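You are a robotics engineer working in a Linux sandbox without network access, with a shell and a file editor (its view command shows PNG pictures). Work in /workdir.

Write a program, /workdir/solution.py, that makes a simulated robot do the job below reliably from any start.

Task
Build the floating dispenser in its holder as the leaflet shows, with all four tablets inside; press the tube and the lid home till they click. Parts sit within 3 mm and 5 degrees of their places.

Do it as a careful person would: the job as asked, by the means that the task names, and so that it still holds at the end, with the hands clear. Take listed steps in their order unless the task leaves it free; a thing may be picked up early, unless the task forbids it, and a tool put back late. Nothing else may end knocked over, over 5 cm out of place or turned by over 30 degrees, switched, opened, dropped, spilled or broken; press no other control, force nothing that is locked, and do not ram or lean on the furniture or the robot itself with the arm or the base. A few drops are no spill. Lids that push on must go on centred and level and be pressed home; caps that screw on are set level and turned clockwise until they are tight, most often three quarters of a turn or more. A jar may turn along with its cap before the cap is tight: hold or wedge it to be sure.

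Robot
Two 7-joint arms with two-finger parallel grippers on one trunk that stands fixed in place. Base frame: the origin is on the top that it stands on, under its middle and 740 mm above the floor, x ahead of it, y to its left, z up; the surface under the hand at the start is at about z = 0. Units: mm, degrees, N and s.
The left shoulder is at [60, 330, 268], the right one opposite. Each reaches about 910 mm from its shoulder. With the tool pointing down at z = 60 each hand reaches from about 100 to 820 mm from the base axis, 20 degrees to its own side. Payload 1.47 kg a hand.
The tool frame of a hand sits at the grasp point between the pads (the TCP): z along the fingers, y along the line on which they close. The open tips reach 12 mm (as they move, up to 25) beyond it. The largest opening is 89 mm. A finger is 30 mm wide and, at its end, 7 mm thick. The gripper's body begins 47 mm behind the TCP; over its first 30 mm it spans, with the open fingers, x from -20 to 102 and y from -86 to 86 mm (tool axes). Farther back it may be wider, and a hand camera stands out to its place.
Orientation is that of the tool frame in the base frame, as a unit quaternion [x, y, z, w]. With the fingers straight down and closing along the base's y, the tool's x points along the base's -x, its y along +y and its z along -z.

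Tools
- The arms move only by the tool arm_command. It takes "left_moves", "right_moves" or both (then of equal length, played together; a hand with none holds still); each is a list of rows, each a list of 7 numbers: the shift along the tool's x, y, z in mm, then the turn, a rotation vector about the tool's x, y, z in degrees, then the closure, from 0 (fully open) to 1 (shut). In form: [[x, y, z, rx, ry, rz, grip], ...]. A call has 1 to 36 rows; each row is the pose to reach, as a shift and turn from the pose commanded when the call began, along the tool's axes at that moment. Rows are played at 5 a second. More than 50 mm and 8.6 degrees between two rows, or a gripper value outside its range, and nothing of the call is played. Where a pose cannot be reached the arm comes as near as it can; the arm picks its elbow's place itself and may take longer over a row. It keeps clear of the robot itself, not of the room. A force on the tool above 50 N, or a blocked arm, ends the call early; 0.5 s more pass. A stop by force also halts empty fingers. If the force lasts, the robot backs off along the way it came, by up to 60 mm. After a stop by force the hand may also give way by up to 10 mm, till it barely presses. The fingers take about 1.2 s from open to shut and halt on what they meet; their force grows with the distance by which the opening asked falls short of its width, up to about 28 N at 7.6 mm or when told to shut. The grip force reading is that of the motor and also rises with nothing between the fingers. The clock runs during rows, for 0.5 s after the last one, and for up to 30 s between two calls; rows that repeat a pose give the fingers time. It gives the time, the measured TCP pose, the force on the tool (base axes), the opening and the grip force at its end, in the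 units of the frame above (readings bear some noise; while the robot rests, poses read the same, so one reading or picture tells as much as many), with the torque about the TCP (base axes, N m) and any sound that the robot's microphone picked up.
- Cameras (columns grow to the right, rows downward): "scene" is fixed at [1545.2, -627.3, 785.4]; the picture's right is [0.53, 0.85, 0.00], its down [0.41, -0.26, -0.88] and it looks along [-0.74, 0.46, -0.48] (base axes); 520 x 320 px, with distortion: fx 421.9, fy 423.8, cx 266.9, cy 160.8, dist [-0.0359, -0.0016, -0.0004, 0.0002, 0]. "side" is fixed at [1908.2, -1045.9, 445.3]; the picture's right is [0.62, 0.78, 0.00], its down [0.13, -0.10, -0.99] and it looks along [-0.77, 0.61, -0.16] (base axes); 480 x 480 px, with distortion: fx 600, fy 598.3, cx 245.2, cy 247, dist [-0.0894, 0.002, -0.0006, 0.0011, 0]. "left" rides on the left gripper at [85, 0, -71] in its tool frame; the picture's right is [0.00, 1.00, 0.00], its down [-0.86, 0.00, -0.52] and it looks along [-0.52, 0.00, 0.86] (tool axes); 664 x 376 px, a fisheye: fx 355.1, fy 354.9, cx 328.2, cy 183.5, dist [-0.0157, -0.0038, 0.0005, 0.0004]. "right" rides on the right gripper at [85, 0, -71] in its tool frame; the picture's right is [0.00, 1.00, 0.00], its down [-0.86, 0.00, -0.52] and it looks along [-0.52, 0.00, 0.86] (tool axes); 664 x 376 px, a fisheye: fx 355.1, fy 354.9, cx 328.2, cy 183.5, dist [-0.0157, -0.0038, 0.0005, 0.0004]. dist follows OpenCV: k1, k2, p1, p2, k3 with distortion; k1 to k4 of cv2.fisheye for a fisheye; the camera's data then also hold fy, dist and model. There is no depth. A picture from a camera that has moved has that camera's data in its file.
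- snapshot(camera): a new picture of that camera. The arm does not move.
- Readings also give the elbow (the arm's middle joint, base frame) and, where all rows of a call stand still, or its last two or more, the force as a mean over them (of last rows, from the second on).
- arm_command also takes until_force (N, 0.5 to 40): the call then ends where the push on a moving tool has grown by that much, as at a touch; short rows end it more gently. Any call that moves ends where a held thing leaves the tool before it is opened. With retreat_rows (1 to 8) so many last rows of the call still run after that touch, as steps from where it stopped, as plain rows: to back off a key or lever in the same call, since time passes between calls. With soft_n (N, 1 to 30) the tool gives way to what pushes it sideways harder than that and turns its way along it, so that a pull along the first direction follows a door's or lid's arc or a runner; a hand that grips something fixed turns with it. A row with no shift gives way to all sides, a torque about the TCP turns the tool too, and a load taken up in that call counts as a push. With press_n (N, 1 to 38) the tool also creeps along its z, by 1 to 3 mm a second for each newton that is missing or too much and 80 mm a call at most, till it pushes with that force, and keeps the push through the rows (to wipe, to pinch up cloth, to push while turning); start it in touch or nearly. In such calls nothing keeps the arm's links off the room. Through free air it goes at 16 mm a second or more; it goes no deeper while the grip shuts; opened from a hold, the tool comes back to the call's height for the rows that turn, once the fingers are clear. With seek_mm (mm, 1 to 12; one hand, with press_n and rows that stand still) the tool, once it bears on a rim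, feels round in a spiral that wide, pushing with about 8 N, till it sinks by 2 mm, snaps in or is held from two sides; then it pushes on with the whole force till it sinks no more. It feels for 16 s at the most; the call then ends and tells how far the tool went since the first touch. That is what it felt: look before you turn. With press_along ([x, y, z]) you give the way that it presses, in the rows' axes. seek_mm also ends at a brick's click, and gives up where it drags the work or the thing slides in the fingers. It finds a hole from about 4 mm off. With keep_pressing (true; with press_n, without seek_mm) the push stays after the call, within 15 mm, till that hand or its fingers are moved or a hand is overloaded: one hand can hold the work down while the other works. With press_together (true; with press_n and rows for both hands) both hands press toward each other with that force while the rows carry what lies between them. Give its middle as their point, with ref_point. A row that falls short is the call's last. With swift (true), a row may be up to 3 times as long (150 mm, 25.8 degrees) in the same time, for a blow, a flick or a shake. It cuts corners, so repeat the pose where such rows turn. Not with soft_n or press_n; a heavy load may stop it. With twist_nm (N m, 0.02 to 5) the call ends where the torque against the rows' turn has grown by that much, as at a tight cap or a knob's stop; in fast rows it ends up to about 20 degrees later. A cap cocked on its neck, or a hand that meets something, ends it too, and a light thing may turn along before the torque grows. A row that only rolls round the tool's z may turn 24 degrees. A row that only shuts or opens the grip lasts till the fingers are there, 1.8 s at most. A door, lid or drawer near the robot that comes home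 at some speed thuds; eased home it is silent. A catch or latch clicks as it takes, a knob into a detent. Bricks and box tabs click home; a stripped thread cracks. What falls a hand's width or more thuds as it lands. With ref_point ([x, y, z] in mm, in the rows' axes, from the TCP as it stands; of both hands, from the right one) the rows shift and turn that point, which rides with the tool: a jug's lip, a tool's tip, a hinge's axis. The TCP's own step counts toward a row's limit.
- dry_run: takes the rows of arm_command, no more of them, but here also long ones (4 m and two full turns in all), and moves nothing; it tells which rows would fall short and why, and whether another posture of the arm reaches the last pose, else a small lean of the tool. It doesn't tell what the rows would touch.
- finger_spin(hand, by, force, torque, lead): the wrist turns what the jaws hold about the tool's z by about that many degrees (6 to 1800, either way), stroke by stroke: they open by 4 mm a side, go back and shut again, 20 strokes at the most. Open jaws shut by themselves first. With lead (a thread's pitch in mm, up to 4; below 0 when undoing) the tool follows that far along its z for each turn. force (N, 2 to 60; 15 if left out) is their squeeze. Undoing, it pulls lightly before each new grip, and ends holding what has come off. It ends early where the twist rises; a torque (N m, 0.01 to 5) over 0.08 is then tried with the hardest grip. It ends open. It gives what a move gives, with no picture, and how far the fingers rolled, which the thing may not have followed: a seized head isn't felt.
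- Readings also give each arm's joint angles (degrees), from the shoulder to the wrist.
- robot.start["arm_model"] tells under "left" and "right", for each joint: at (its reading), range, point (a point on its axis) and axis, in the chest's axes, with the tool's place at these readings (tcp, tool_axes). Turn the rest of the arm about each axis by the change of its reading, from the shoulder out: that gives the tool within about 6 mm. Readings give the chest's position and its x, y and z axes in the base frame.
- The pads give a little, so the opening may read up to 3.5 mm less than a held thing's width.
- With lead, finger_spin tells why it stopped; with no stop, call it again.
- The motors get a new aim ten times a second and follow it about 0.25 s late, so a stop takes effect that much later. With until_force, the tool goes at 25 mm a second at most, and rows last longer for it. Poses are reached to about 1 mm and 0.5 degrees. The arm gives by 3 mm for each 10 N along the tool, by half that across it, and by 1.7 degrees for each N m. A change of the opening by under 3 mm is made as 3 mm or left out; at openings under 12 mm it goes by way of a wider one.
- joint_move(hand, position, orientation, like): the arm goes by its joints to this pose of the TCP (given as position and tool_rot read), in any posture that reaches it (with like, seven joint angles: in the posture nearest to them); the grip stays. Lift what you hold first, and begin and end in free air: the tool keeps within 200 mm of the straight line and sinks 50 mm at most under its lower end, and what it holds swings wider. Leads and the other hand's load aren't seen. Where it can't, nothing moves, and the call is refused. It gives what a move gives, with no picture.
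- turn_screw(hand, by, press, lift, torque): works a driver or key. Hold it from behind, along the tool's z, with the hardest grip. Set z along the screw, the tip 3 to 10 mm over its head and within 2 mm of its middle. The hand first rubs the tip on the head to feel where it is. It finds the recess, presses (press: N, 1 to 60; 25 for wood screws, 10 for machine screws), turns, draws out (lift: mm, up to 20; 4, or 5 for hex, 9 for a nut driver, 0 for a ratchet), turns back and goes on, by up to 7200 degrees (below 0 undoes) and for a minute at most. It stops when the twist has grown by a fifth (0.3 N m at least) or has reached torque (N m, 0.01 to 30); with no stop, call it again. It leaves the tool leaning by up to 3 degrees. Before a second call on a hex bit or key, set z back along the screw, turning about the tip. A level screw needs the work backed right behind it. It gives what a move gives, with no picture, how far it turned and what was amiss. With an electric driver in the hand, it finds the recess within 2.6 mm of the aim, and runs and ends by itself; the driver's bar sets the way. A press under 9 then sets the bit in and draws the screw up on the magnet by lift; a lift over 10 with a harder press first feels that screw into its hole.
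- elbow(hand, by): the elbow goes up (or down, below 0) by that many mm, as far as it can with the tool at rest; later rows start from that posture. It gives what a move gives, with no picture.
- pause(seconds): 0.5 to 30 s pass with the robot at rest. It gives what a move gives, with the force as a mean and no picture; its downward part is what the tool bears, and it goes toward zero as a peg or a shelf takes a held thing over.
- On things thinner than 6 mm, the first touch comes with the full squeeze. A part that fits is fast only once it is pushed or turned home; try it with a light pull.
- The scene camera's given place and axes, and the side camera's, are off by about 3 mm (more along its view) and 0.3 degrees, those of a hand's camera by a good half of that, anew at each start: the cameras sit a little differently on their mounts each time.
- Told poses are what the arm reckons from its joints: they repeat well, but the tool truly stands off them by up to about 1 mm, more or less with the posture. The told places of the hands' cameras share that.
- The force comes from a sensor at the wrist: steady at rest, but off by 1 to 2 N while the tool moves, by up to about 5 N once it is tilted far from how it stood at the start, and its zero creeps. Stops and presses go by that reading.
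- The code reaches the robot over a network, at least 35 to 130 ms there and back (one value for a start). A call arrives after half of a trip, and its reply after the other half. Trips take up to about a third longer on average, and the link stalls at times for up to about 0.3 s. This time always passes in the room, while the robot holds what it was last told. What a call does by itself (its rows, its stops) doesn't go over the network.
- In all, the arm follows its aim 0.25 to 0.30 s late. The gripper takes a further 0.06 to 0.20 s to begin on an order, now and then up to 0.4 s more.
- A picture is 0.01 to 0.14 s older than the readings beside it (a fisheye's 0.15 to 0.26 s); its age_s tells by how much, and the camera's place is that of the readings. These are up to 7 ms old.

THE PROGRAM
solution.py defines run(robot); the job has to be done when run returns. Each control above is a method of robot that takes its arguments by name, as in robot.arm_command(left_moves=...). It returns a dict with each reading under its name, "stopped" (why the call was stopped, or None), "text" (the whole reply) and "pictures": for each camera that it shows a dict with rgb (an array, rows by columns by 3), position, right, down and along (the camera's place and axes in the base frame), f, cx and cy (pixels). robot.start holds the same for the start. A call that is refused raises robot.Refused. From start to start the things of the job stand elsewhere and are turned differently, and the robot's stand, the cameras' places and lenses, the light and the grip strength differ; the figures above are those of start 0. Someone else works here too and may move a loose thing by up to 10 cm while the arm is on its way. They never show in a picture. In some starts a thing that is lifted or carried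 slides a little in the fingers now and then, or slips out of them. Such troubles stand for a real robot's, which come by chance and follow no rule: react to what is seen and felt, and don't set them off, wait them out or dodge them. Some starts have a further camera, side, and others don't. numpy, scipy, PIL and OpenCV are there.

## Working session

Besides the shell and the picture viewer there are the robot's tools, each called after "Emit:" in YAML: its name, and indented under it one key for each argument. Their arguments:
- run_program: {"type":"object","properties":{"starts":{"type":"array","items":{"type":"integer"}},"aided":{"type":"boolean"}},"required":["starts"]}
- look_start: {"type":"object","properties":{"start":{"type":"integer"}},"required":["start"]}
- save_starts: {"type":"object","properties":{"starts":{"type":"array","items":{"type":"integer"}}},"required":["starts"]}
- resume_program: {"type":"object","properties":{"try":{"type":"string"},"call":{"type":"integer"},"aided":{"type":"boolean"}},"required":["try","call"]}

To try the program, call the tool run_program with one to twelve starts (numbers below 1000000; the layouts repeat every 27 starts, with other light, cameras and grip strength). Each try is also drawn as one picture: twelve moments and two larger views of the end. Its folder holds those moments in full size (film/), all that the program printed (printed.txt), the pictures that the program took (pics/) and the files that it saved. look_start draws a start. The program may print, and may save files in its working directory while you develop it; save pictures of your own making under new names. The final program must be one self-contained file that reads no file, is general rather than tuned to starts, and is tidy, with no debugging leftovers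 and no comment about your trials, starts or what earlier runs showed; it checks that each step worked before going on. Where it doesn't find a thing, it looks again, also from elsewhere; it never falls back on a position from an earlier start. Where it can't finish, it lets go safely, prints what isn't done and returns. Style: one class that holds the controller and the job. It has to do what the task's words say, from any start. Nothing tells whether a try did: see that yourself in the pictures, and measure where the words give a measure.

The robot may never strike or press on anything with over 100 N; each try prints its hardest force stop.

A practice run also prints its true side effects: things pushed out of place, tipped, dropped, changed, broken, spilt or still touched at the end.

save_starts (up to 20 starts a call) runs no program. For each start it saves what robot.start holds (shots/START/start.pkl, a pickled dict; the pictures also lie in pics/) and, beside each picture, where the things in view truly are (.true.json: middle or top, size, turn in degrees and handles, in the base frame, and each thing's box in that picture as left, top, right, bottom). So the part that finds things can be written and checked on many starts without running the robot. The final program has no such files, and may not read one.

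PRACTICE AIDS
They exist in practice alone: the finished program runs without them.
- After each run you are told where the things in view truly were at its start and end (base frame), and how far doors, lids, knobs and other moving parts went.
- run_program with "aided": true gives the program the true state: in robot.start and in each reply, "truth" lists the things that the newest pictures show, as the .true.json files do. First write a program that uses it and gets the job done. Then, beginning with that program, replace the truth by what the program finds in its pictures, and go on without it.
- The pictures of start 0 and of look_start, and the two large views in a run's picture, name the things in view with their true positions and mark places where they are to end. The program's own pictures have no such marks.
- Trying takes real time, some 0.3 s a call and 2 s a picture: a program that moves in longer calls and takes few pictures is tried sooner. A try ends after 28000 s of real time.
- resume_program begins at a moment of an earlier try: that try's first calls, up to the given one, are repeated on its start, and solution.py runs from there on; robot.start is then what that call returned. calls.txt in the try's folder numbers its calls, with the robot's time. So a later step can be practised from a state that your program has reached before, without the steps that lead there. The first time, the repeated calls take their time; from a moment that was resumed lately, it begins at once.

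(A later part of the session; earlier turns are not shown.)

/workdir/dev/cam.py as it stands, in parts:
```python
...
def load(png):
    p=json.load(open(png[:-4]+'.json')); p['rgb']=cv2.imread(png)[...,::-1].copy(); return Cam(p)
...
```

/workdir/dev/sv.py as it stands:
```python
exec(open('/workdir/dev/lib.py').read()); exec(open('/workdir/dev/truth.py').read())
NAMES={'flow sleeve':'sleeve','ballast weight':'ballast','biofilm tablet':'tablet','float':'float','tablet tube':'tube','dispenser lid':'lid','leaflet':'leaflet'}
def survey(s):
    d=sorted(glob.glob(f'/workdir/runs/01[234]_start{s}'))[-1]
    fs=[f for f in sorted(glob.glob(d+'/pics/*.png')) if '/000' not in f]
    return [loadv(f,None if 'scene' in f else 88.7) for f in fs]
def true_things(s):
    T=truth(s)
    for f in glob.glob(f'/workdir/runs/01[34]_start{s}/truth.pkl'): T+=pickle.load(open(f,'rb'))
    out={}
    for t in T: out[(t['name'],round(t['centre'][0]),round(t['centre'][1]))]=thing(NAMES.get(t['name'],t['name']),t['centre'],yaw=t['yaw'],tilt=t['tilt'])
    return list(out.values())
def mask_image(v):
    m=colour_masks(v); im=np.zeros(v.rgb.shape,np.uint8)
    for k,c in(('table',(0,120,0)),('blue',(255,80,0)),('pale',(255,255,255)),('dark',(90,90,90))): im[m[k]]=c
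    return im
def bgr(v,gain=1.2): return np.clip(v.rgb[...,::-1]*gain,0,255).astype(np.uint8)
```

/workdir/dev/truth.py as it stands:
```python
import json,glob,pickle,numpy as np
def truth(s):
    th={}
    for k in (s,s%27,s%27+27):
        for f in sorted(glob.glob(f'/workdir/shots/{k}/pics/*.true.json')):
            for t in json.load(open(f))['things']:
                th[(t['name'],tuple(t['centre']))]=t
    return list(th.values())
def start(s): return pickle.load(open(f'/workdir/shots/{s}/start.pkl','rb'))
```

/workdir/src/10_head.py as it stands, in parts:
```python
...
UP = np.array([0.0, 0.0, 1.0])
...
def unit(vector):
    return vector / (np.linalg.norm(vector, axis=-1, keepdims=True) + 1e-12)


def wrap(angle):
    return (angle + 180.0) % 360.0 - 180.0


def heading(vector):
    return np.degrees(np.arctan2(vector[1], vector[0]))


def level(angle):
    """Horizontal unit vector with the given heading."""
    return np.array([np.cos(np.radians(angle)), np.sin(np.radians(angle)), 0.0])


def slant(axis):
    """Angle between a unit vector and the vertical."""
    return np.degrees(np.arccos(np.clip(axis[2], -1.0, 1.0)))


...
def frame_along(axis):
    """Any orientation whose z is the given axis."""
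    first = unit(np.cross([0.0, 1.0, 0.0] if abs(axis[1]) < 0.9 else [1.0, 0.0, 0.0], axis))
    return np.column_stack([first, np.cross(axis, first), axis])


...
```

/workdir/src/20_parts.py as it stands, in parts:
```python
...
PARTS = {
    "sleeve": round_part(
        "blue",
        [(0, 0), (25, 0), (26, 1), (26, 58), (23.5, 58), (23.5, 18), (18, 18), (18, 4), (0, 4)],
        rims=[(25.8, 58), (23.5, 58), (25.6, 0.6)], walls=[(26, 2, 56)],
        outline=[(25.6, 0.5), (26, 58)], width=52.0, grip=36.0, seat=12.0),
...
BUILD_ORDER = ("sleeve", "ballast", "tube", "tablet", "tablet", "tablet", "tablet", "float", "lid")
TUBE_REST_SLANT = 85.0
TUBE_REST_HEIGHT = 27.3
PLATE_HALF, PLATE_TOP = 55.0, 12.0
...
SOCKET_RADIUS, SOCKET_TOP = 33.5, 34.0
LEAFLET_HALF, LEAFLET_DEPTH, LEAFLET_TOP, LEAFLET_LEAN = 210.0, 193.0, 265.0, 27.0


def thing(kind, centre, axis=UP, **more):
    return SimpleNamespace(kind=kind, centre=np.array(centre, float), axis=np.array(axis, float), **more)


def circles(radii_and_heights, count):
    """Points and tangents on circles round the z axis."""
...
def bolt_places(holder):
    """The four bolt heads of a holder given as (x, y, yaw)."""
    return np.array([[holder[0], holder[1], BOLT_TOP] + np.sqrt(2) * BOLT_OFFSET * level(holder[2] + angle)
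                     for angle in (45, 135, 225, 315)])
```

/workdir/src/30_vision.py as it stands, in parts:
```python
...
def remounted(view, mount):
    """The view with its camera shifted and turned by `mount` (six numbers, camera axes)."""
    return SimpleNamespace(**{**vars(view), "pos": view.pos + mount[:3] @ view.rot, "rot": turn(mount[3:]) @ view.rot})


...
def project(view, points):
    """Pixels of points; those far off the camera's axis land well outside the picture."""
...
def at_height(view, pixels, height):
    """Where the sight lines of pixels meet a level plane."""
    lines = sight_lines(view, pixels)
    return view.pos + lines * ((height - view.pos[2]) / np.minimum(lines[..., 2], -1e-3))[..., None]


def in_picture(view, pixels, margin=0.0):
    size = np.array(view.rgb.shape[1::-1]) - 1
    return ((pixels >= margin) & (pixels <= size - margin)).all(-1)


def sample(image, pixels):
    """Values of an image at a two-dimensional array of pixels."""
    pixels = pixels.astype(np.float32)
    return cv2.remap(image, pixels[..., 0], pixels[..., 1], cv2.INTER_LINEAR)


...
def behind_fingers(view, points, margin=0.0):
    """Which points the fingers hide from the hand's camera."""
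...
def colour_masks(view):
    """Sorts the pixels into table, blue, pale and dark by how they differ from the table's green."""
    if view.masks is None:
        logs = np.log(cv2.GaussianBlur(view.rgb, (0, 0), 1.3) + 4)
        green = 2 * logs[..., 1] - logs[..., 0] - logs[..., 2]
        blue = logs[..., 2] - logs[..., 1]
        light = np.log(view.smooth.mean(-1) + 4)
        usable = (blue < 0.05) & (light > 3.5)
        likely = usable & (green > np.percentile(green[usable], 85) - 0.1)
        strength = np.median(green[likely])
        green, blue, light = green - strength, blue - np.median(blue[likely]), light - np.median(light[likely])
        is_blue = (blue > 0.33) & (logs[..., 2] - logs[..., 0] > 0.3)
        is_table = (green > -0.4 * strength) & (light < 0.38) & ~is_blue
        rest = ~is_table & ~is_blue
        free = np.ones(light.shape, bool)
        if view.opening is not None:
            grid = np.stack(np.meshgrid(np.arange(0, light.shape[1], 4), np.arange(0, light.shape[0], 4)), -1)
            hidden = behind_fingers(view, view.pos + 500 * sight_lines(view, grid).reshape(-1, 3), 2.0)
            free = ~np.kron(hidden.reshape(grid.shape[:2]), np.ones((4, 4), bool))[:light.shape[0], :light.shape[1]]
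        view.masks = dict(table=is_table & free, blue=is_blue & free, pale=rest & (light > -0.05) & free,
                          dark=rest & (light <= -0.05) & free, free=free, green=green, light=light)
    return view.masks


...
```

View /workdir/dev/a.png

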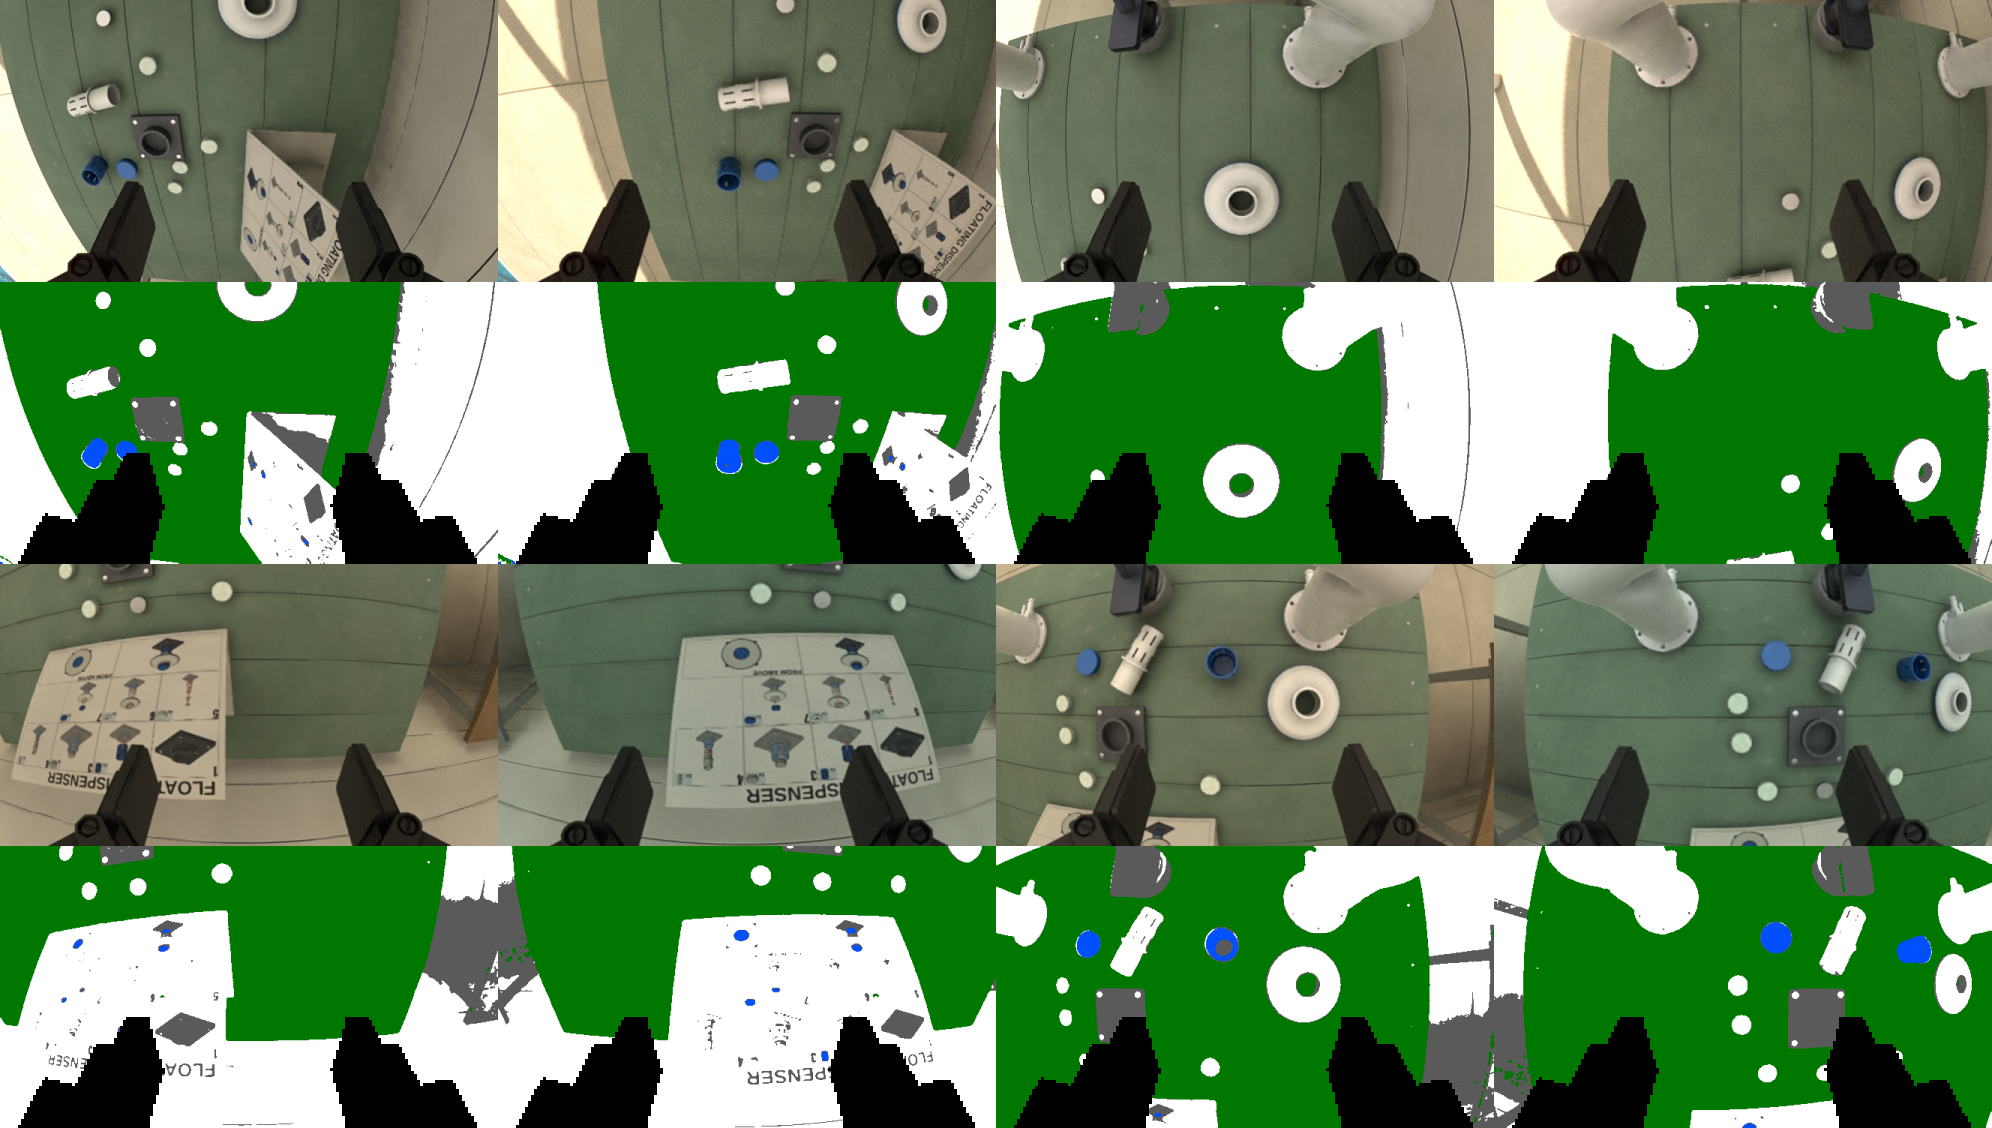

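```bash
cd /workdir; cat > src/40_finding.py <<'E'
# ------------------------------------------------------------------------------------------
# Finding the holder, the leaflet and the wall
# ------------------------------------------------------------------------------------------
CELL = 5.0
GROUND = np.stack(np.meshgrid(np.arange(-100, 1400, CELL), np.arange(-900, 900, CELL), indexing="ij"), -1)


def ground_maps(views, height=0.0):
    """Maps from above: where any view shows bare table, and where the views show pale or dark."""
    points = np.dstack([GROUND, np.full(GROUND.shape[:2], height)])
    counts = {name: np.zeros(GROUND.shape[:2]) for name in ("table", "pale", "dark", "free")}
    for view in views:
        pixels = project(view, points)
        for name, count in counts.items():
            count += sample(colour_masks(view)[name].astype(np.float32), pixels) * in_picture(view, pixels, 1)
    table = ndimage.binary_opening(counts["table"] > 0.6, iterations=2)
    labels = ndimage.label(table)[0]
    table &= labels == np.bincount(labels[table], minlength=1).argmax()
    shares = {name: counts[name] / np.maximum(counts["free"], 1) * ~table for name in ("pale", "dark")}
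    return dict(table=table * 1.0, covered=(counts["free"] > 0.5) & ~table, **shares)


def best_match(layers, size, yaws):
    """Score, place and yaw at which a pattern fits best. A layer is a map and a function that
    tells which places (ahead, aside) of the pattern should show on that map."""
    steps = np.arange(-size, size + 1, CELL)
    x, y = np.meshgrid(steps, steps, indexing="ij")
    best = (-np.inf, None, None)
    for yaw in yaws:
        cos, sin, _ = level(yaw)
        score = 0
        for image, region in layers:
            kernel = region(cos * x + sin * y, abs(cos * y - sin * x)).astype(np.float32)
            score = score + cv2.filter2D(image.astype(np.float32), -1, kernel / kernel.sum(), borderType=0)
        if score.max() / len(layers) > best[0]:
            best = (score.max() / len(layers), GROUND[np.unravel_index(score.argmax(), score.shape)], yaw)
    return best


def find_holder(views):
    """The dark square plate as (x, y, yaw), or None."""
    maps = ground_maps(views, PLATE_TOP)
    dark = maps["dark"] * (np.linalg.norm(GROUND, axis=-1) > 110)
    score, place, yaw = best_match(
        [(dark, lambda ahead, aside: np.maximum(abs(ahead), aside) < PLATE_HALF),
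         (maps["table"], lambda ahead, aside: abs(np.maximum(abs(ahead), aside) - PLATE_HALF - 8) < 8)],
        110, range(-44, 46, 2))
    return np.array([*place, yaw]) if score > 0.7 else None


def find_leaflet(views):
    """The middle of the leaflet's lower edge and the way in which it leans, or None."""
    maps = ground_maps(views)
    score, place, yaw = best_match(
        [(maps["table"], lambda ahead, aside: (abs(ahead + 12) < 12) & (aside < LEAFLET_HALF)),
         (maps["pale"], lambda ahead, aside: (abs(ahead - 12) < 12) & (aside < LEAFLET_HALF)),
         (maps["covered"], lambda ahead, aside: (abs(ahead - 90) < 90) & (aside < LEAFLET_HALF)),
         (maps["table"], lambda ahead, aside: (abs(ahead - 45) < 45) & (abs(aside - LEAFLET_HALF - 15) < 15))],
        290, np.arange(-135, 135, 1.5))
    return np.array([*place, yaw]) if score > 0.75 else None


def find_wall(views, holder, leaflet):
    """The wall behind the leaflet, which runs along the table: its direction and its distance."""
    away = level(holder[2] + 90 * np.round((leaflet[2] - holder[2]) / 90))[:2]
    cells = GROUND[ground_maps(views)["table"] > 0]
    strips = np.round(cells @ [-away[1], away[0]] / 40)
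    edge = np.percentile([(cells[strips == strip] @ away).max() for strip in np.unique(strips)], 75)
    behind = leaflet[:2] + LEAFLET_DEPTH * level(leaflet[2])[:2]
    return np.append(away, 0.0), max(edge, behind @ away) + WALL_GAP


def bolt_pixels(view, holder):
    """Pixels of the holder's bolt heads near where they are expected; NaN for those not seen."""
    places, grey = bolt_places(holder), view.rgb.mean(-1)
    rows, columns = np.indices(grey.shape)
    found = np.full((4, 2), np.nan)
    for index, place in enumerate(places):
        pixel, scale = project(view, place), view.focal[0] / np.linalg.norm(place - view.pos)
        if not in_picture(view, pixel, 13 * scale) or behind_fingers(view, place[None], 6.0)[0]:
            continue
        for radius in (11.0, 9.5, 9.5, 7.6, 7.6):
            near = np.hypot(columns - pixel[0], rows - pixel[1]) < radius * scale
            low, high = np.percentile(grey[near], [25, 88])
            weight = np.clip((grey[near] - low) / (high - low + 1e-6) * 2.5 - 0.5, 0, 1) + 1e-9
            pixel = np.array([weight @ columns[near], weight @ rows[near]]) / weight.sum()
        if high > 1.3 * low:
            found[index] = pixel
    return found


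def fit_holder_and_mount(views, holder):
    """Fits the holder and the error of a hand camera's mount to the bolts in that hand's views.
    Gives both, or None where too few bolts agree."""
    mount = np.zeros(6)
    for _ in range(2):
        pixels = np.array([bolt_pixels(remounted(view, mount), holder) for view in views])
        seen = ~np.isnan(pixels[..., 0])
        if seen.sum() < 6:
            return None

        def misfit(values):
            model = np.array([project(remounted(view, values[3:]), bolt_places(values)) for view in views])
            return np.concatenate([(model - pixels)[seen].ravel(), values[3:6] * 0.15, values[6:] * 1.5])

        result = least_squares(misfit, np.concatenate([holder, mount]), loss="cauchy", f_scale=0.7)
        holder, mount = result.x[:3], result.x[3:]
    return (holder, mount) if np.percentile(abs(result.fun[:-6]), 75) < 1.0 else None


# ------------------------------------------------------------------------------------------
# Finding the loose parts
# ------------------------------------------------------------------------------------------
def resting(kind, place, lying_towards=None):
    """A part at rest on the table: upright, or lying with its top towards a heading."""
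    shape = PARTS[kind]
    if lying_towards is None:
        return thing(kind, [*place[:2], shape.height / 2])
    lean, height = (TUBE_REST_SLANT, TUBE_REST_HEIGHT) if kind == "tube" else (90.0, shape.radius)
    axis = np.sin(np.radians(lean)) * level(lying_towards) + np.cos(np.radians(lean)) * UP
    return thing(kind, [*place[:2], height], axis)


def patch_maps(view, colour):
    """How well each pixel suits the inside and the surroundings of a part of that colour."""
    masks = colour_masks(view)
    if (colour, "patches") not in masks:
        solid = cv2.morphologyEx(masks[colour].astype(np.uint8), cv2.MORPH_CLOSE, np.ones((3, 3), np.uint8))
        holes = ndimage.binary_fill_holes(solid) & (solid == 0)
        solid = (solid > 0) | (holes if colour == "blue" else holes & ~masks["table"])
        inside = np.where(solid, 1.0, np.where(masks["table"], 0.0, 0.5))
        around = np.where(masks["table"], 1.0, np.where(solid, 0.0, 0.75))
        layers = np.dstack([inside, around, masks["table"], masks["free"]]) * masks["free"][..., None]
        masks[colour, "patches"] = ndimage.binary_fill_holes(solid) if colour == "blue" else solid | small(holes), \
            cv2.GaussianBlur(layers.astype(np.float32), (0, 0), 0.8)
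    return masks[colour, "patches"]


def small(regions):
    labels = ndimage.label(regions)[0]
    return regions & (np.bincount(labels.ravel())[labels] < 0.05 * regions.size)


def outline_match(view, part, span, count=9):
    """Slides a part's outline over the table by up to `span`. Gives the best match with the
    view's colours, the share of the outline that is in sight, and the shift."""
    shape = PARTS[part.kind]
    corners = project(view, circles(shape.outline, 24)[0] @ frame_along(part.axis).T + part.centre)
    hull = cv2.convexHull(corners.astype(np.float32), clockwise=False)[:, 0]
    hull = np.vstack([hull, hull[:1]])
    run = np.append(0, np.cumsum(np.linalg.norm(np.diff(hull, axis=0), axis=1)))
    rim = np.column_stack([np.interp(np.linspace(0, run[-1], 48, endpoint=False), run, each) for each in hull.T])
    outward = unit(np.roll(rim, -1, 0) - np.roll(rim, 1, 0))[:, ::-1] * [1, -1]
    scale = view.focal[0] / np.linalg.norm(part.centre - view.pos)
    steps = np.linspace(-span, span, count)
    shifts = np.stack(np.meshgrid(steps, steps, 0.0), -1).reshape(-1, 3)
    slide = (project(view, part.centre + shifts) - project(view, part.centre))[:, None]
    layers, slack = patch_maps(view, shape.colour)[1], span / (count - 1) * scale * 0.7
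    inner = sample(layers, slide + rim - outward * (1.0 + scale + slack))
    outer = sample(layers, slide + rim + outward * (2.0 + scale + slack))
    deeper = sample(layers, slide + 0.6 * rim + 0.4 * rim.mean(0))
    seen = inner[..., 3] * outer[..., 3]
    agree = inner[..., 0] * outer[..., 1] * (1 - 0.5 * deeper[..., 2])
    score = agree.sum(1) / (seen.sum(1) + 1.5) * (outer[..., 2].sum(1) > 0.3 * seen.sum(1))
    best = score.argmax()
    return score[best], seen[best].mean(), shifts[best]


def part_candidates(view, kinds):
    """Parts that could account for the patches of colour in a view."""
    for colour in {PARTS[kind].colour for kind in kinds}:
        depth = cv2.distanceTransform(np.pad(patch_maps(view, colour)[0], 1).astype(np.uint8), cv2.DIST_L2, 5)[1:-1, 1:-1]
        depth = cv2.GaussianBlur(depth, (0, 0), 1.5)
        peaks = np.argwhere((depth == ndimage.maximum_filter(depth, 9)) & (depth > 2))
        taken = []
        for row, column in sorted(peaks, key=lambda peak: -depth[tuple(peak)]):
            pixel, radius = np.array([column, row]), depth[row, column]
            if any(np.linalg.norm(pixel - other) < 1.2 * max(size, radius) for other, size in taken):
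                continue
            taken.append((pixel, radius))
            ring = pixel + 1.0 * (1.5 * radius + 3) * circles([(1, 0)], 24)[0][None, :, :2]
            if sample(patch_maps(view, colour)[1], ring)[0, :, 2].mean() > 0.2:
                for kind in kinds:
                    if PARTS[kind].colour == colour:
                        yield from fitted_poses(view, kind, pixel, radius)


def fitted_poses(view, kind, pixel, radius):
    """The best upright and the best lying pose of a part at a patch with that inner radius."""
    shape = PARTS[kind]
    for headings in ([None], range(0, 180, 15)) if kind != "float" else ([None],):
        place = at_height(view, pixel, resting(kind, [0, 0], headings[0]).centre[2])
        distance = np.linalg.norm(place - view.pos)
        if distance > 1700 or not 0.35 * min(shape.radius, shape.height / 2) < radius * distance / view.focal[0] \
                < 1.35 * shape.radius + 4:
            continue
        size, best = max(shape.radius, shape.height / 2), None
        for span, turns in ((0.6 * size, headings), (0.15 * size, (-6, 0, 6)), (0.05 * size, (-2, 0, 2))):
            options = turns if best is None else [None] if best[1] is None else [best[1] + each for each in turns]
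            best = max(((outline_match(view, resting(kind, place, each), span), each) for each in options),
                       key=lambda match: match[0][0])
            place = place + best[0][2]
            if best[0][0] < 0.45:
                break
        if best[0][0] > 0.55 and best[0][1] > 0.5:
            yield resting(kind, place, best[1])


def surface_values(view, image, part, rings):
    """An image's values on those points of circles round a part's axis that face the camera."""
    points, tangents = (each @ frame_along(part.axis).T for each in circles(rings, 48))
    facing = (np.cross(tangents, part.axis) * unit(view.pos - part.centre - points)).sum(1)
    pixels = project(view, part.centre + points)
    clear = in_picture(view, pixels, 1) & ~behind_fingers(view, part.centre + points, 1.0)
    return sample(image, pixels[None])[0][clear], facing[clear]


def tube_direction(views, tube):
    """The tube with its axis pointing from the slotted end to the plain one."""
    busy = np.zeros(2)
    for view in views:
        light = colour_masks(view)["light"]
        grooves = cv2.morphologyEx(light, cv2.MORPH_BLACKHAT, np.ones((13, 13), np.uint8))
        ends = [surface_values(view, grooves, tube, [(22.2, end * along) for along in range(18, 52, 3)]) for end in (-1, 1)]
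        if all((facing > 0.5).sum() > 30 for _, facing in ends):
            busy += [values[facing > 0.5].mean() for values, facing in ends]
    if busy[0] >= busy[1]:
        return tube
    return resting("tube", tube.centre, heading(-tube.axis)) if 45 < slant(tube.axis) < 135 \
        else thing("tube", tube.centre, -tube.axis)


def greenness(views, disc):
    """How much of the table's green a disc shows: tablets are tinted, the ballast is not."""
    found = []
    for view in views:
        masks = colour_masks(view)
        top = disc.height if False else PARTS[disc.kind].height / 2 * np.sign((view.pos - disc.centre) @ disc.axis)
        values = surface_values(view, np.dstack([masks["green"], view.smooth.max(-1)]), disc, [(4, top), (9, top)])[0]
        if len(values) > 60 and np.median(values[:, 1]) < 245:
            found.append(np.median(values[:, 0]))
    return np.median(found) if found else np.nan


def find_parts(views, kinds, allowed):
    """The loose parts of these kinds in some views, at places that are `allowed`."""
    kinds = {"tablet" if kind == "ballast" else kind for kind in kinds}
    candidates = [part for view in views for part in part_candidates(view, kinds) if allowed(part.centre)]
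    for part in candidates:
        matches = np.array([outline_match(view, part, 3.0 if len(views) > 1 else 0.1, 5)[:2] for view in views])
        part.match = max(matches[:, 0] * (matches[:, 1] > 0.5))
        part.weight = (np.maximum(matches[:, 0] - 0.45, 0) * matches[:, 1]).sum()
    found = []
    for part in sorted(candidates, key=lambda each: -each.weight):
        if part.match > 0.62 and all(np.linalg.norm((part.centre - other.centre)[:2]) > 0.8 * (
                PARTS[part.kind].radius + PARTS[other.kind].radius) for other in found):
            found.append(part)
    for part in found:
        if part.kind == "tube":
            part.axis = tube_direction(views, part).axis
        if part.kind == "tablet":
            part.tint = greenness(views, part)
    return found


E
python - <<'E'
s=open('/workdir/src/20_parts.py').read()
s=s.replace("LEAFLET_LEAN = 210.0, 193.0, 265.0, 27.0\n","LEAFLET_LEAN = 210.0, 193.0, 265.0, 27.0\nWALL_GAP = 40.0\n")
open('/workdir/src/20_parts.py','w').write(s)
s=open('/workdir/src/30_vision.py').read()
s=s.replace("free=free, green=green, light=light)","free=free, green=1 + green / strength, light=light)")
open('/workdir/src/30_vision.py','w').write(s)
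s=open('/workdir/src/40_finding.py').read()
s=s.replace("disc.height if False else ","")
open('/workdir/src/40_finding.py','w').write(s)
E
cat > dev/t2.py <<'E'
exec(open('/workdir/dev/sv.py').read())
out={}
for s in range(1,28):
    V=survey(s)[:4]; T=true_things(s); t=time.time()
    H=find_holder(V); L=find_leaflet(V); W=find_wall(V,H,L); t=time.time()-t
    TL=[x for x in T if x.kind=='leaflet']
    c=L[:2]+96*level(L[2])[:2]
    print(s,H,L,'err',(c-TL[0].centre[:2]).round(),wrap(L[2]-90-TL[0].yaw).round(1),end=' ') if TL else print(s,H,L,end=' ')
    print('wall',round(heading(W[0])),round(W[1]),round(t,1)); out[s]=(H,L,W)
pickle.dump(out,open('/workdir/dev/rooms.pkl','wb'))
E
python dev/t2.py
```

```text
1 [330. -50.   0.] [ 555. -175.    0.] err [-3. -2.] 1.0 wall 0 855 3.6
2 [275. -50.   0.] [525. -60.  -3.] err [-1. -0.] 1.0 wall 0 810 3.5
3 [330.  50.   0.] [ 550. -140.    0.] err [ 1. -6.] 0.0 wall 0 860 3.7
4 [275.  50.   0.] [545.   35.   -4.5] err [5. 2.] -0.5 wall 0 815 3.6
5 [550. -30.   0.] [ 405. -295.  -84.] err [ 0. -6.] 0.0 wall -90 562 3.6
6 [ 330. -150.    0.] [ 570. -360.   12.] err [ 2. -2.] 0.0 wall 0 860 3.6
7 [500. -20.   0.] [595.  245.   91.5] err [ 0. -1.] 0.5 wall 90 510 3.6
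8 [330.  50.   0.] [545.  10.   3.] err [ 2. -1.] 0.0 wall 0 860 3.6
9 [595. -20.   0.] [595. 240.  90.] err [ 4. -5.] 0.0 wall 90 510 3.5
10 [ 275. -150.    0.] [ 480. -350.    0.] err [-2. -4.] -2.0 wall 0 805 3.5
11 [ 325. -100.    0.] [ 540.  -190.    -1.5] err [ 1. -2.] -0.5 wall 0 855 3.5
12 [ 325. -150.    0.] [ 505. -340.    0.] err [ 1. -6.] 1.0 wall 0 860 3.5
13 [280. -45.   0.] [455. -75.   3.] err [2. 1.] 0.0 wall 0 810 3.5
14 [ 330. -100.    0.] [570. -95.   0.] err [ 1. -4.] 1.0 wall 0 860 3.6
15 [330. -50.   0.] [560. -95.   0.] err [ 0. -6.] -3.0 wall 0 859 3.7
16 [550. -30.   0.] [ 485. -295.  -84.] err [ 2. -6.] 0.0 wall -90 565 3.7
17 [450.  30.   0.] [520.  270.   97.5] err [ 1. -1.] 0.5 wall 90 560 3.8
18 [ 280. -100.    0.] [ 500. -150.    0.] err [ 3. -1.] 0.0 wall 0 810 3.8
19 [550.  30.   0.] [790. 220.  90.] wall 90 560 4.0
20 [445. -30.   0.] [ 475. -260.  -90.] err [ 0. -2.] 0.0 wall -90 560 3.8
21 [325. -50.   0.] [ 570. -180.    6.] err [-4.  2.] 1.0 wall 0 855 3.8
22 [ 405. -155.  -44.] [600.  -40.   34.5] err [-3.  2.] -0.5 wall 46 707 3.7
23 [325.  50.   0.] [595.  -80.    4.5] err [ 3. -6.] 0.5 wall 0 855 3.8
24 [ 325. -100.    0.] [ 580.  -120.    -7.5] err [-4. -4.] -0.5 wall 0 855 3.8
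25 [ 330. -150.    0.] [ 590.  -250.     4.5] err [-0. -5.] -0.5 wall 0 860 3.6
26 [275.  50.   0.] [505.  -95.    4.5] err [-0. -4.] -0.5 wall 0 810 3.7
27 [595. -20.   0.] [790. 160.  87.] err [-2. -3.] 0.0 wall 90 510 3.8
```

```bash
cd /workdir; sed -i 's/^WALL_GAP = 40.0/WALL_GAP = 10.0/' src/20_parts.py; cat > dev/t3.py <<'E'
exec(open('/workdir/dev/sv.py').read())
R=pickle.load(open('/workdir/dev/rooms.pkl','rb'))
for s in [int(a) for a in sys.argv[1:]] or range(1,28):
    V=survey(s)[:4]; T=[t for t in true_things(s) if t.kind!='leaflet']; H=R[s][0]; t=time.time()
    P=find_parts(V,set(BUILD_ORDER),lambda c:np.linalg.norm(c[:2]-H[:2])>65); t=time.time()-t
    msg=[]; errs=[]; tint=[]; used=set(); m=[]
    for p in P:
        k=min(range(len(T)),key=lambda k:np.linalg.norm((T[k].centre-p.centre)[:2])); q=T[k]; e=np.linalg.norm((q.centre-p.centre)[:2])
        if e>15 or p.kind!=q.kind.replace('ballast','tablet') or (slant(p.axis)>20)!=(q.kind=='tube'): msg.append(f'FALSE {p.kind} {p.centre.round()} s{slant(p.axis):.0f} m{p.match:.2f} near {q.kind} {e:.0f}'); continue
        used|={j for j in range(len(T)) if np.linalg.norm(T[j].centre-q.centre)<4}; errs.append(e); m.append(p.match)
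        if p.kind=='tube': msg.append(f'tube {wrap(heading(p.axis)-q.yaw):.0f}')
        if p.kind=='tablet': tint.append((q.kind,p.tint))
    msg+=[f'MISS {T[k].kind} {T[k].centre}' for k in range(len(T)) if k not in used]
    print(s,f'{t:.1f}s e{max(errs):.1f} m{min(m):.2f}','B',[round(float(b),2) for a,b in tint if a=='ballast'],'T',round(min(b for a,b in tint if a=='tablet'),2),*msg)
E
python dev/t3.py
```

```text
1 1.4s e4.5 m0.88 B [] T 0.47 tube -179 FALSE tablet [159. -52.  18.] s90 m0.92 near ballast 2 FALSE tablet [-28.  30.  18.] s90 m0.64 near ballast 206 FALSE tablet [ 429. -250.   18.] s90 m0.68 near tube 63 MISS ballast [161. -51.   7.]
2 1.3s e5.9 m0.78 B [0.13] T 0.44 tube -177
3 1.3s e4.1 m0.76 B [0.09] T 0.47 tube 179 FALSE tablet [-29.  28.  18.] s90 m0.62 near tube 178
4 1.3s e4.3 m0.78 B [0.12] T 0.44 tube -177
5 1.4s e4.8 m0.86 B [0.03] T 0.43 FALSE lid [ 630. -184.    8.] s0 m0.68 near sleeve 46 FALSE tablet [1216.    8.    8.] s0 m0.70 near tube 469 MISS tube [ 780. -164.   27.]
6 1.3s e2.5 m0.79 B [0.16] T 0.46 tube -180 FALSE tablet [ 112. -420.   18.] s90 m0.90 near tablet 2 FALSE tube [ 143. -805.   27.] s85 m0.76 near tablet 384 FALSE tube [ 208. -807.   27.] s85 m0.74 near tablet 397 MISS tablet [ 111. -422.    8.]
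7 1.3s e6.1 m0.77 B [] T 0.41 FALSE tablet [287. -84.  18.] s90 m0.93 near ballast 4 FALSE tablet [663.  28.  18.] s90 m0.77 near tablet 11 FALSE tablet [730. -81.  18.] s90 m0.79 near tablet 8 tube -178 FALSE tube [1147. -233.   27.] s85 m0.70 near tablet 437 FALSE tube [1163.   56.   27.] s85 m0.66 near tablet 446 MISS ballast [286. -80.   7.] MISS tablet [738. -78.   8.] MISS tablet [673.  33.   8.] MISS tablet [738. -79.   8.]
8 1.2s e3.4 m0.75 B [0.14] T 0.46 FALSE tablet [442.  48.  18.] s90 m0.87 near tablet 2 FALSE tablet [463. -17.  18.] s90 m0.88 near tablet 4 tube -180 FALSE lid [284. 253.   8.] s0 m0.65 near sleeve 44 MISS tablet [467. -17.   8.] MISS tablet [443.  50.   8.]
9 1.5s e5.1 m0.76 B [0.2] T 0.53 FALSE tablet [ 622. -160.   18.] s90 m0.85 near tablet 8 tube -178 FALSE tablet [742. 109.  18.] s90 m0.64 near tablet 0 FALSE tablet [-55.  65.  18.] s90 m0.70 near float 325 MISS tablet [742. 109.   8.] MISS tablet [ 630. -158.    8.] MISS tablet [ 810. -227.    8.]
10 1.5s e7.0 m0.82 B [-0.03] T 0.39 tube 178 FALSE tablet [ 216. -486.   18.] s90 m0.92 near tablet 3 FALSE tablet [322.  37.  18.] s90 m0.88 near tube 51 FALSE tablet [ 481. -156.   18.] s90 m0.68 near tablet 96 FALSE tablet [-30. -34.  18.] s90 m0.64 near sleeve 178 FALSE tube [ 111. -808.   27.] s85 m0.77 near tablet 337 FALSE tablet [ 231. -814.    8.] s0 m0.64 near tablet 327 MISS tablet [ 217. -488.    8.]
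11 1.4s e5.4 m0.75 B [] T 0.53 FALSE tablet [241. -19.  18.] s90 m0.87 near ballast 3 FALSE tablet [ 485. -240.   18.] s90 m0.88 near tablet 3 tube -180 FALSE tablet [648. 554.  18.] s90 m0.72 near float 398 FALSE tablet [ 294. -761.    8.] s0 m0.64 near tablet 469 MISS ballast [243. -16.   7.] MISS tablet [313.   2.   8.] MISS tablet [ 487. -242.    8.]
12 1.6s e5.6 m0.81 B [0.09] T 0.47 tube -179 FALSE tablet [-28.  28.  18.] s90 m0.63 near lid 243 FALSE tablet [ 666. -137.   18.] s90 m0.63 near tablet 212 FALSE tube [ 139. -807.   27.] s85 m0.75 near tablet 580
13 1.4s e4.4 m0.71 B [0.29] T 0.5 tube -177 FALSE tube [ 478. -219.   27.] s85 m0.70 near tablet 126
14 1.3s e3.8 m0.71 B [] T 0.52 FALSE tablet [227. -34.  18.] s90 m0.90 near ballast 1 FALSE tablet [ 198. -399.   18.] s90 m0.92 near tablet 2 tube 178 FALSE tablet [ 309. -768.    8.] s0 m0.64 near tablet 386 MISS ballast [227. -35.   7.] MISS tablet [ 200. -398.    8.]
15 1.5s e6.9 m0.74 B [0.0] T 0.43 tube -178 FALSE tablet [-32.  30.  18.] s90 m0.67 near ballast 234 FALSE tablet [414. -30.   8.] s0 m0.63 near tube 53
16 1.5s e7.7 m0.71 B [] T 0.5 tube -179 FALSE tablet [1222.    7.    8.] s0 m0.73 near ballast 410 MISS ballast [813.  43.   7.]
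17 1.4s e5.5 m0.64 B [] T 0.52 FALSE tablet [ 488. -168.   18.] s90 m0.88 near ballast 5 tube -178 FALSE tablet [548.  14.  18.] s90 m0.87 near tablet 2 FALSE tablet [ 680. -190.   18.] s90 m0.79 near tablet 6 FALSE tube [1109. -198.   27.] s85 m0.62 near tablet 423 MISS ballast [ 493. -167.    7.] MISS tablet [ 686. -189.    8.] MISS tablet [549.  13.   8.]
18 1.6s e4.7 m0.80 B [0.06] T 0.45 tube -180 FALSE tablet [ 504. -341.   18.] s90 m0.77 near tablet 142 FALSE tablet [ 294. -767.    8.] s0 m0.69 near tablet 441
19 1.4s e5.8 m0.72 B [0.11] T 0.47 tube -177 FALSE tablet [597. -47.  18.] s90 m0.90 near tablet 5 FALSE tablet [661. -39.  18.] s90 m0.85 near tablet 5 FALSE tablet [291. 170.  18.] s90 m0.72 near tube 61 FALSE tube [1196.  -92.   27.] s85 m0.75 near tablet 478 FALSE tablet [1216. -250.    8.] s0 m0.64 near tablet 495 MISS tablet [666. -37.   8.] MISS tablet [602. -44.   8.]
20 1.5s e4.2 m0.78 B [] T 0.42 tube -178 FALSE tablet [ 620. -203.   18.] s90 m0.89 near ballast 5 FALSE tablet [-31.  32.  18.] s90 m0.63 near tablet 236 FALSE tablet [ 270. -419.   18.] s90 m0.64 near tablet 272 MISS ballast [ 624. -202.    7.]
21 1.3s e7.5 m0.73 B [] T 0.52 FALSE tablet [457.  65.  18.] s90 m0.86 near ballast 7 tube -180 FALSE lid [256. 353.   8.] s0 m0.66 near sleeve 44 MISS ballast [464.  62.   7.]
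22 1.3s e5.3 m0.79 B [0.1] T 0.44 tube -177 FALSE tablet [494. 120.  18.] s90 m0.87 near tablet 178 FALSE lid [ 521. -341.    8.] s0 m0.65 near sleeve 47
23 1.1s e5.5 m0.74 B [0.2] T 0.44 tube 179 FALSE lid [155. 277.   8.] s0 m0.65 near sleeve 45
24 1.4s e5.1 m0.84 B [-0.04] T 0.38 tube -180 FALSE tablet [-32. -36.  18.] s90 m0.62 near sleeve 186
25 1.4s e9.3 m0.78 B [0.13] T 0.46 tube -178 FALSE tablet [-25.  30.  18.] s90 m0.64 near sleeve 274
26 1.3s e4.8 m0.84 B [0.02] T 0.42 tube 179 FALSE tablet [493. 100.  18.] s90 m0.70 near tablet 78 FALSE tube [280. 712.  27.] s85 m0.65 near float 490
27 1.3s e4.1 m0.70 B [0.08] T 0.46 tube -180 FALSE tablet [615.  92.  18.] s90 m0.89 near tablet 3 FALSE lid [ 717. -239.    8.] s0 m0.65 near sleeve 52 FALSE tablet [ 484. -106.   18.] s90 m0.70 near tube 46 FALSE tube [407. 478.  27.] s85 m0.65 near float 298 MISS tablet [618.  93.   8.]
```

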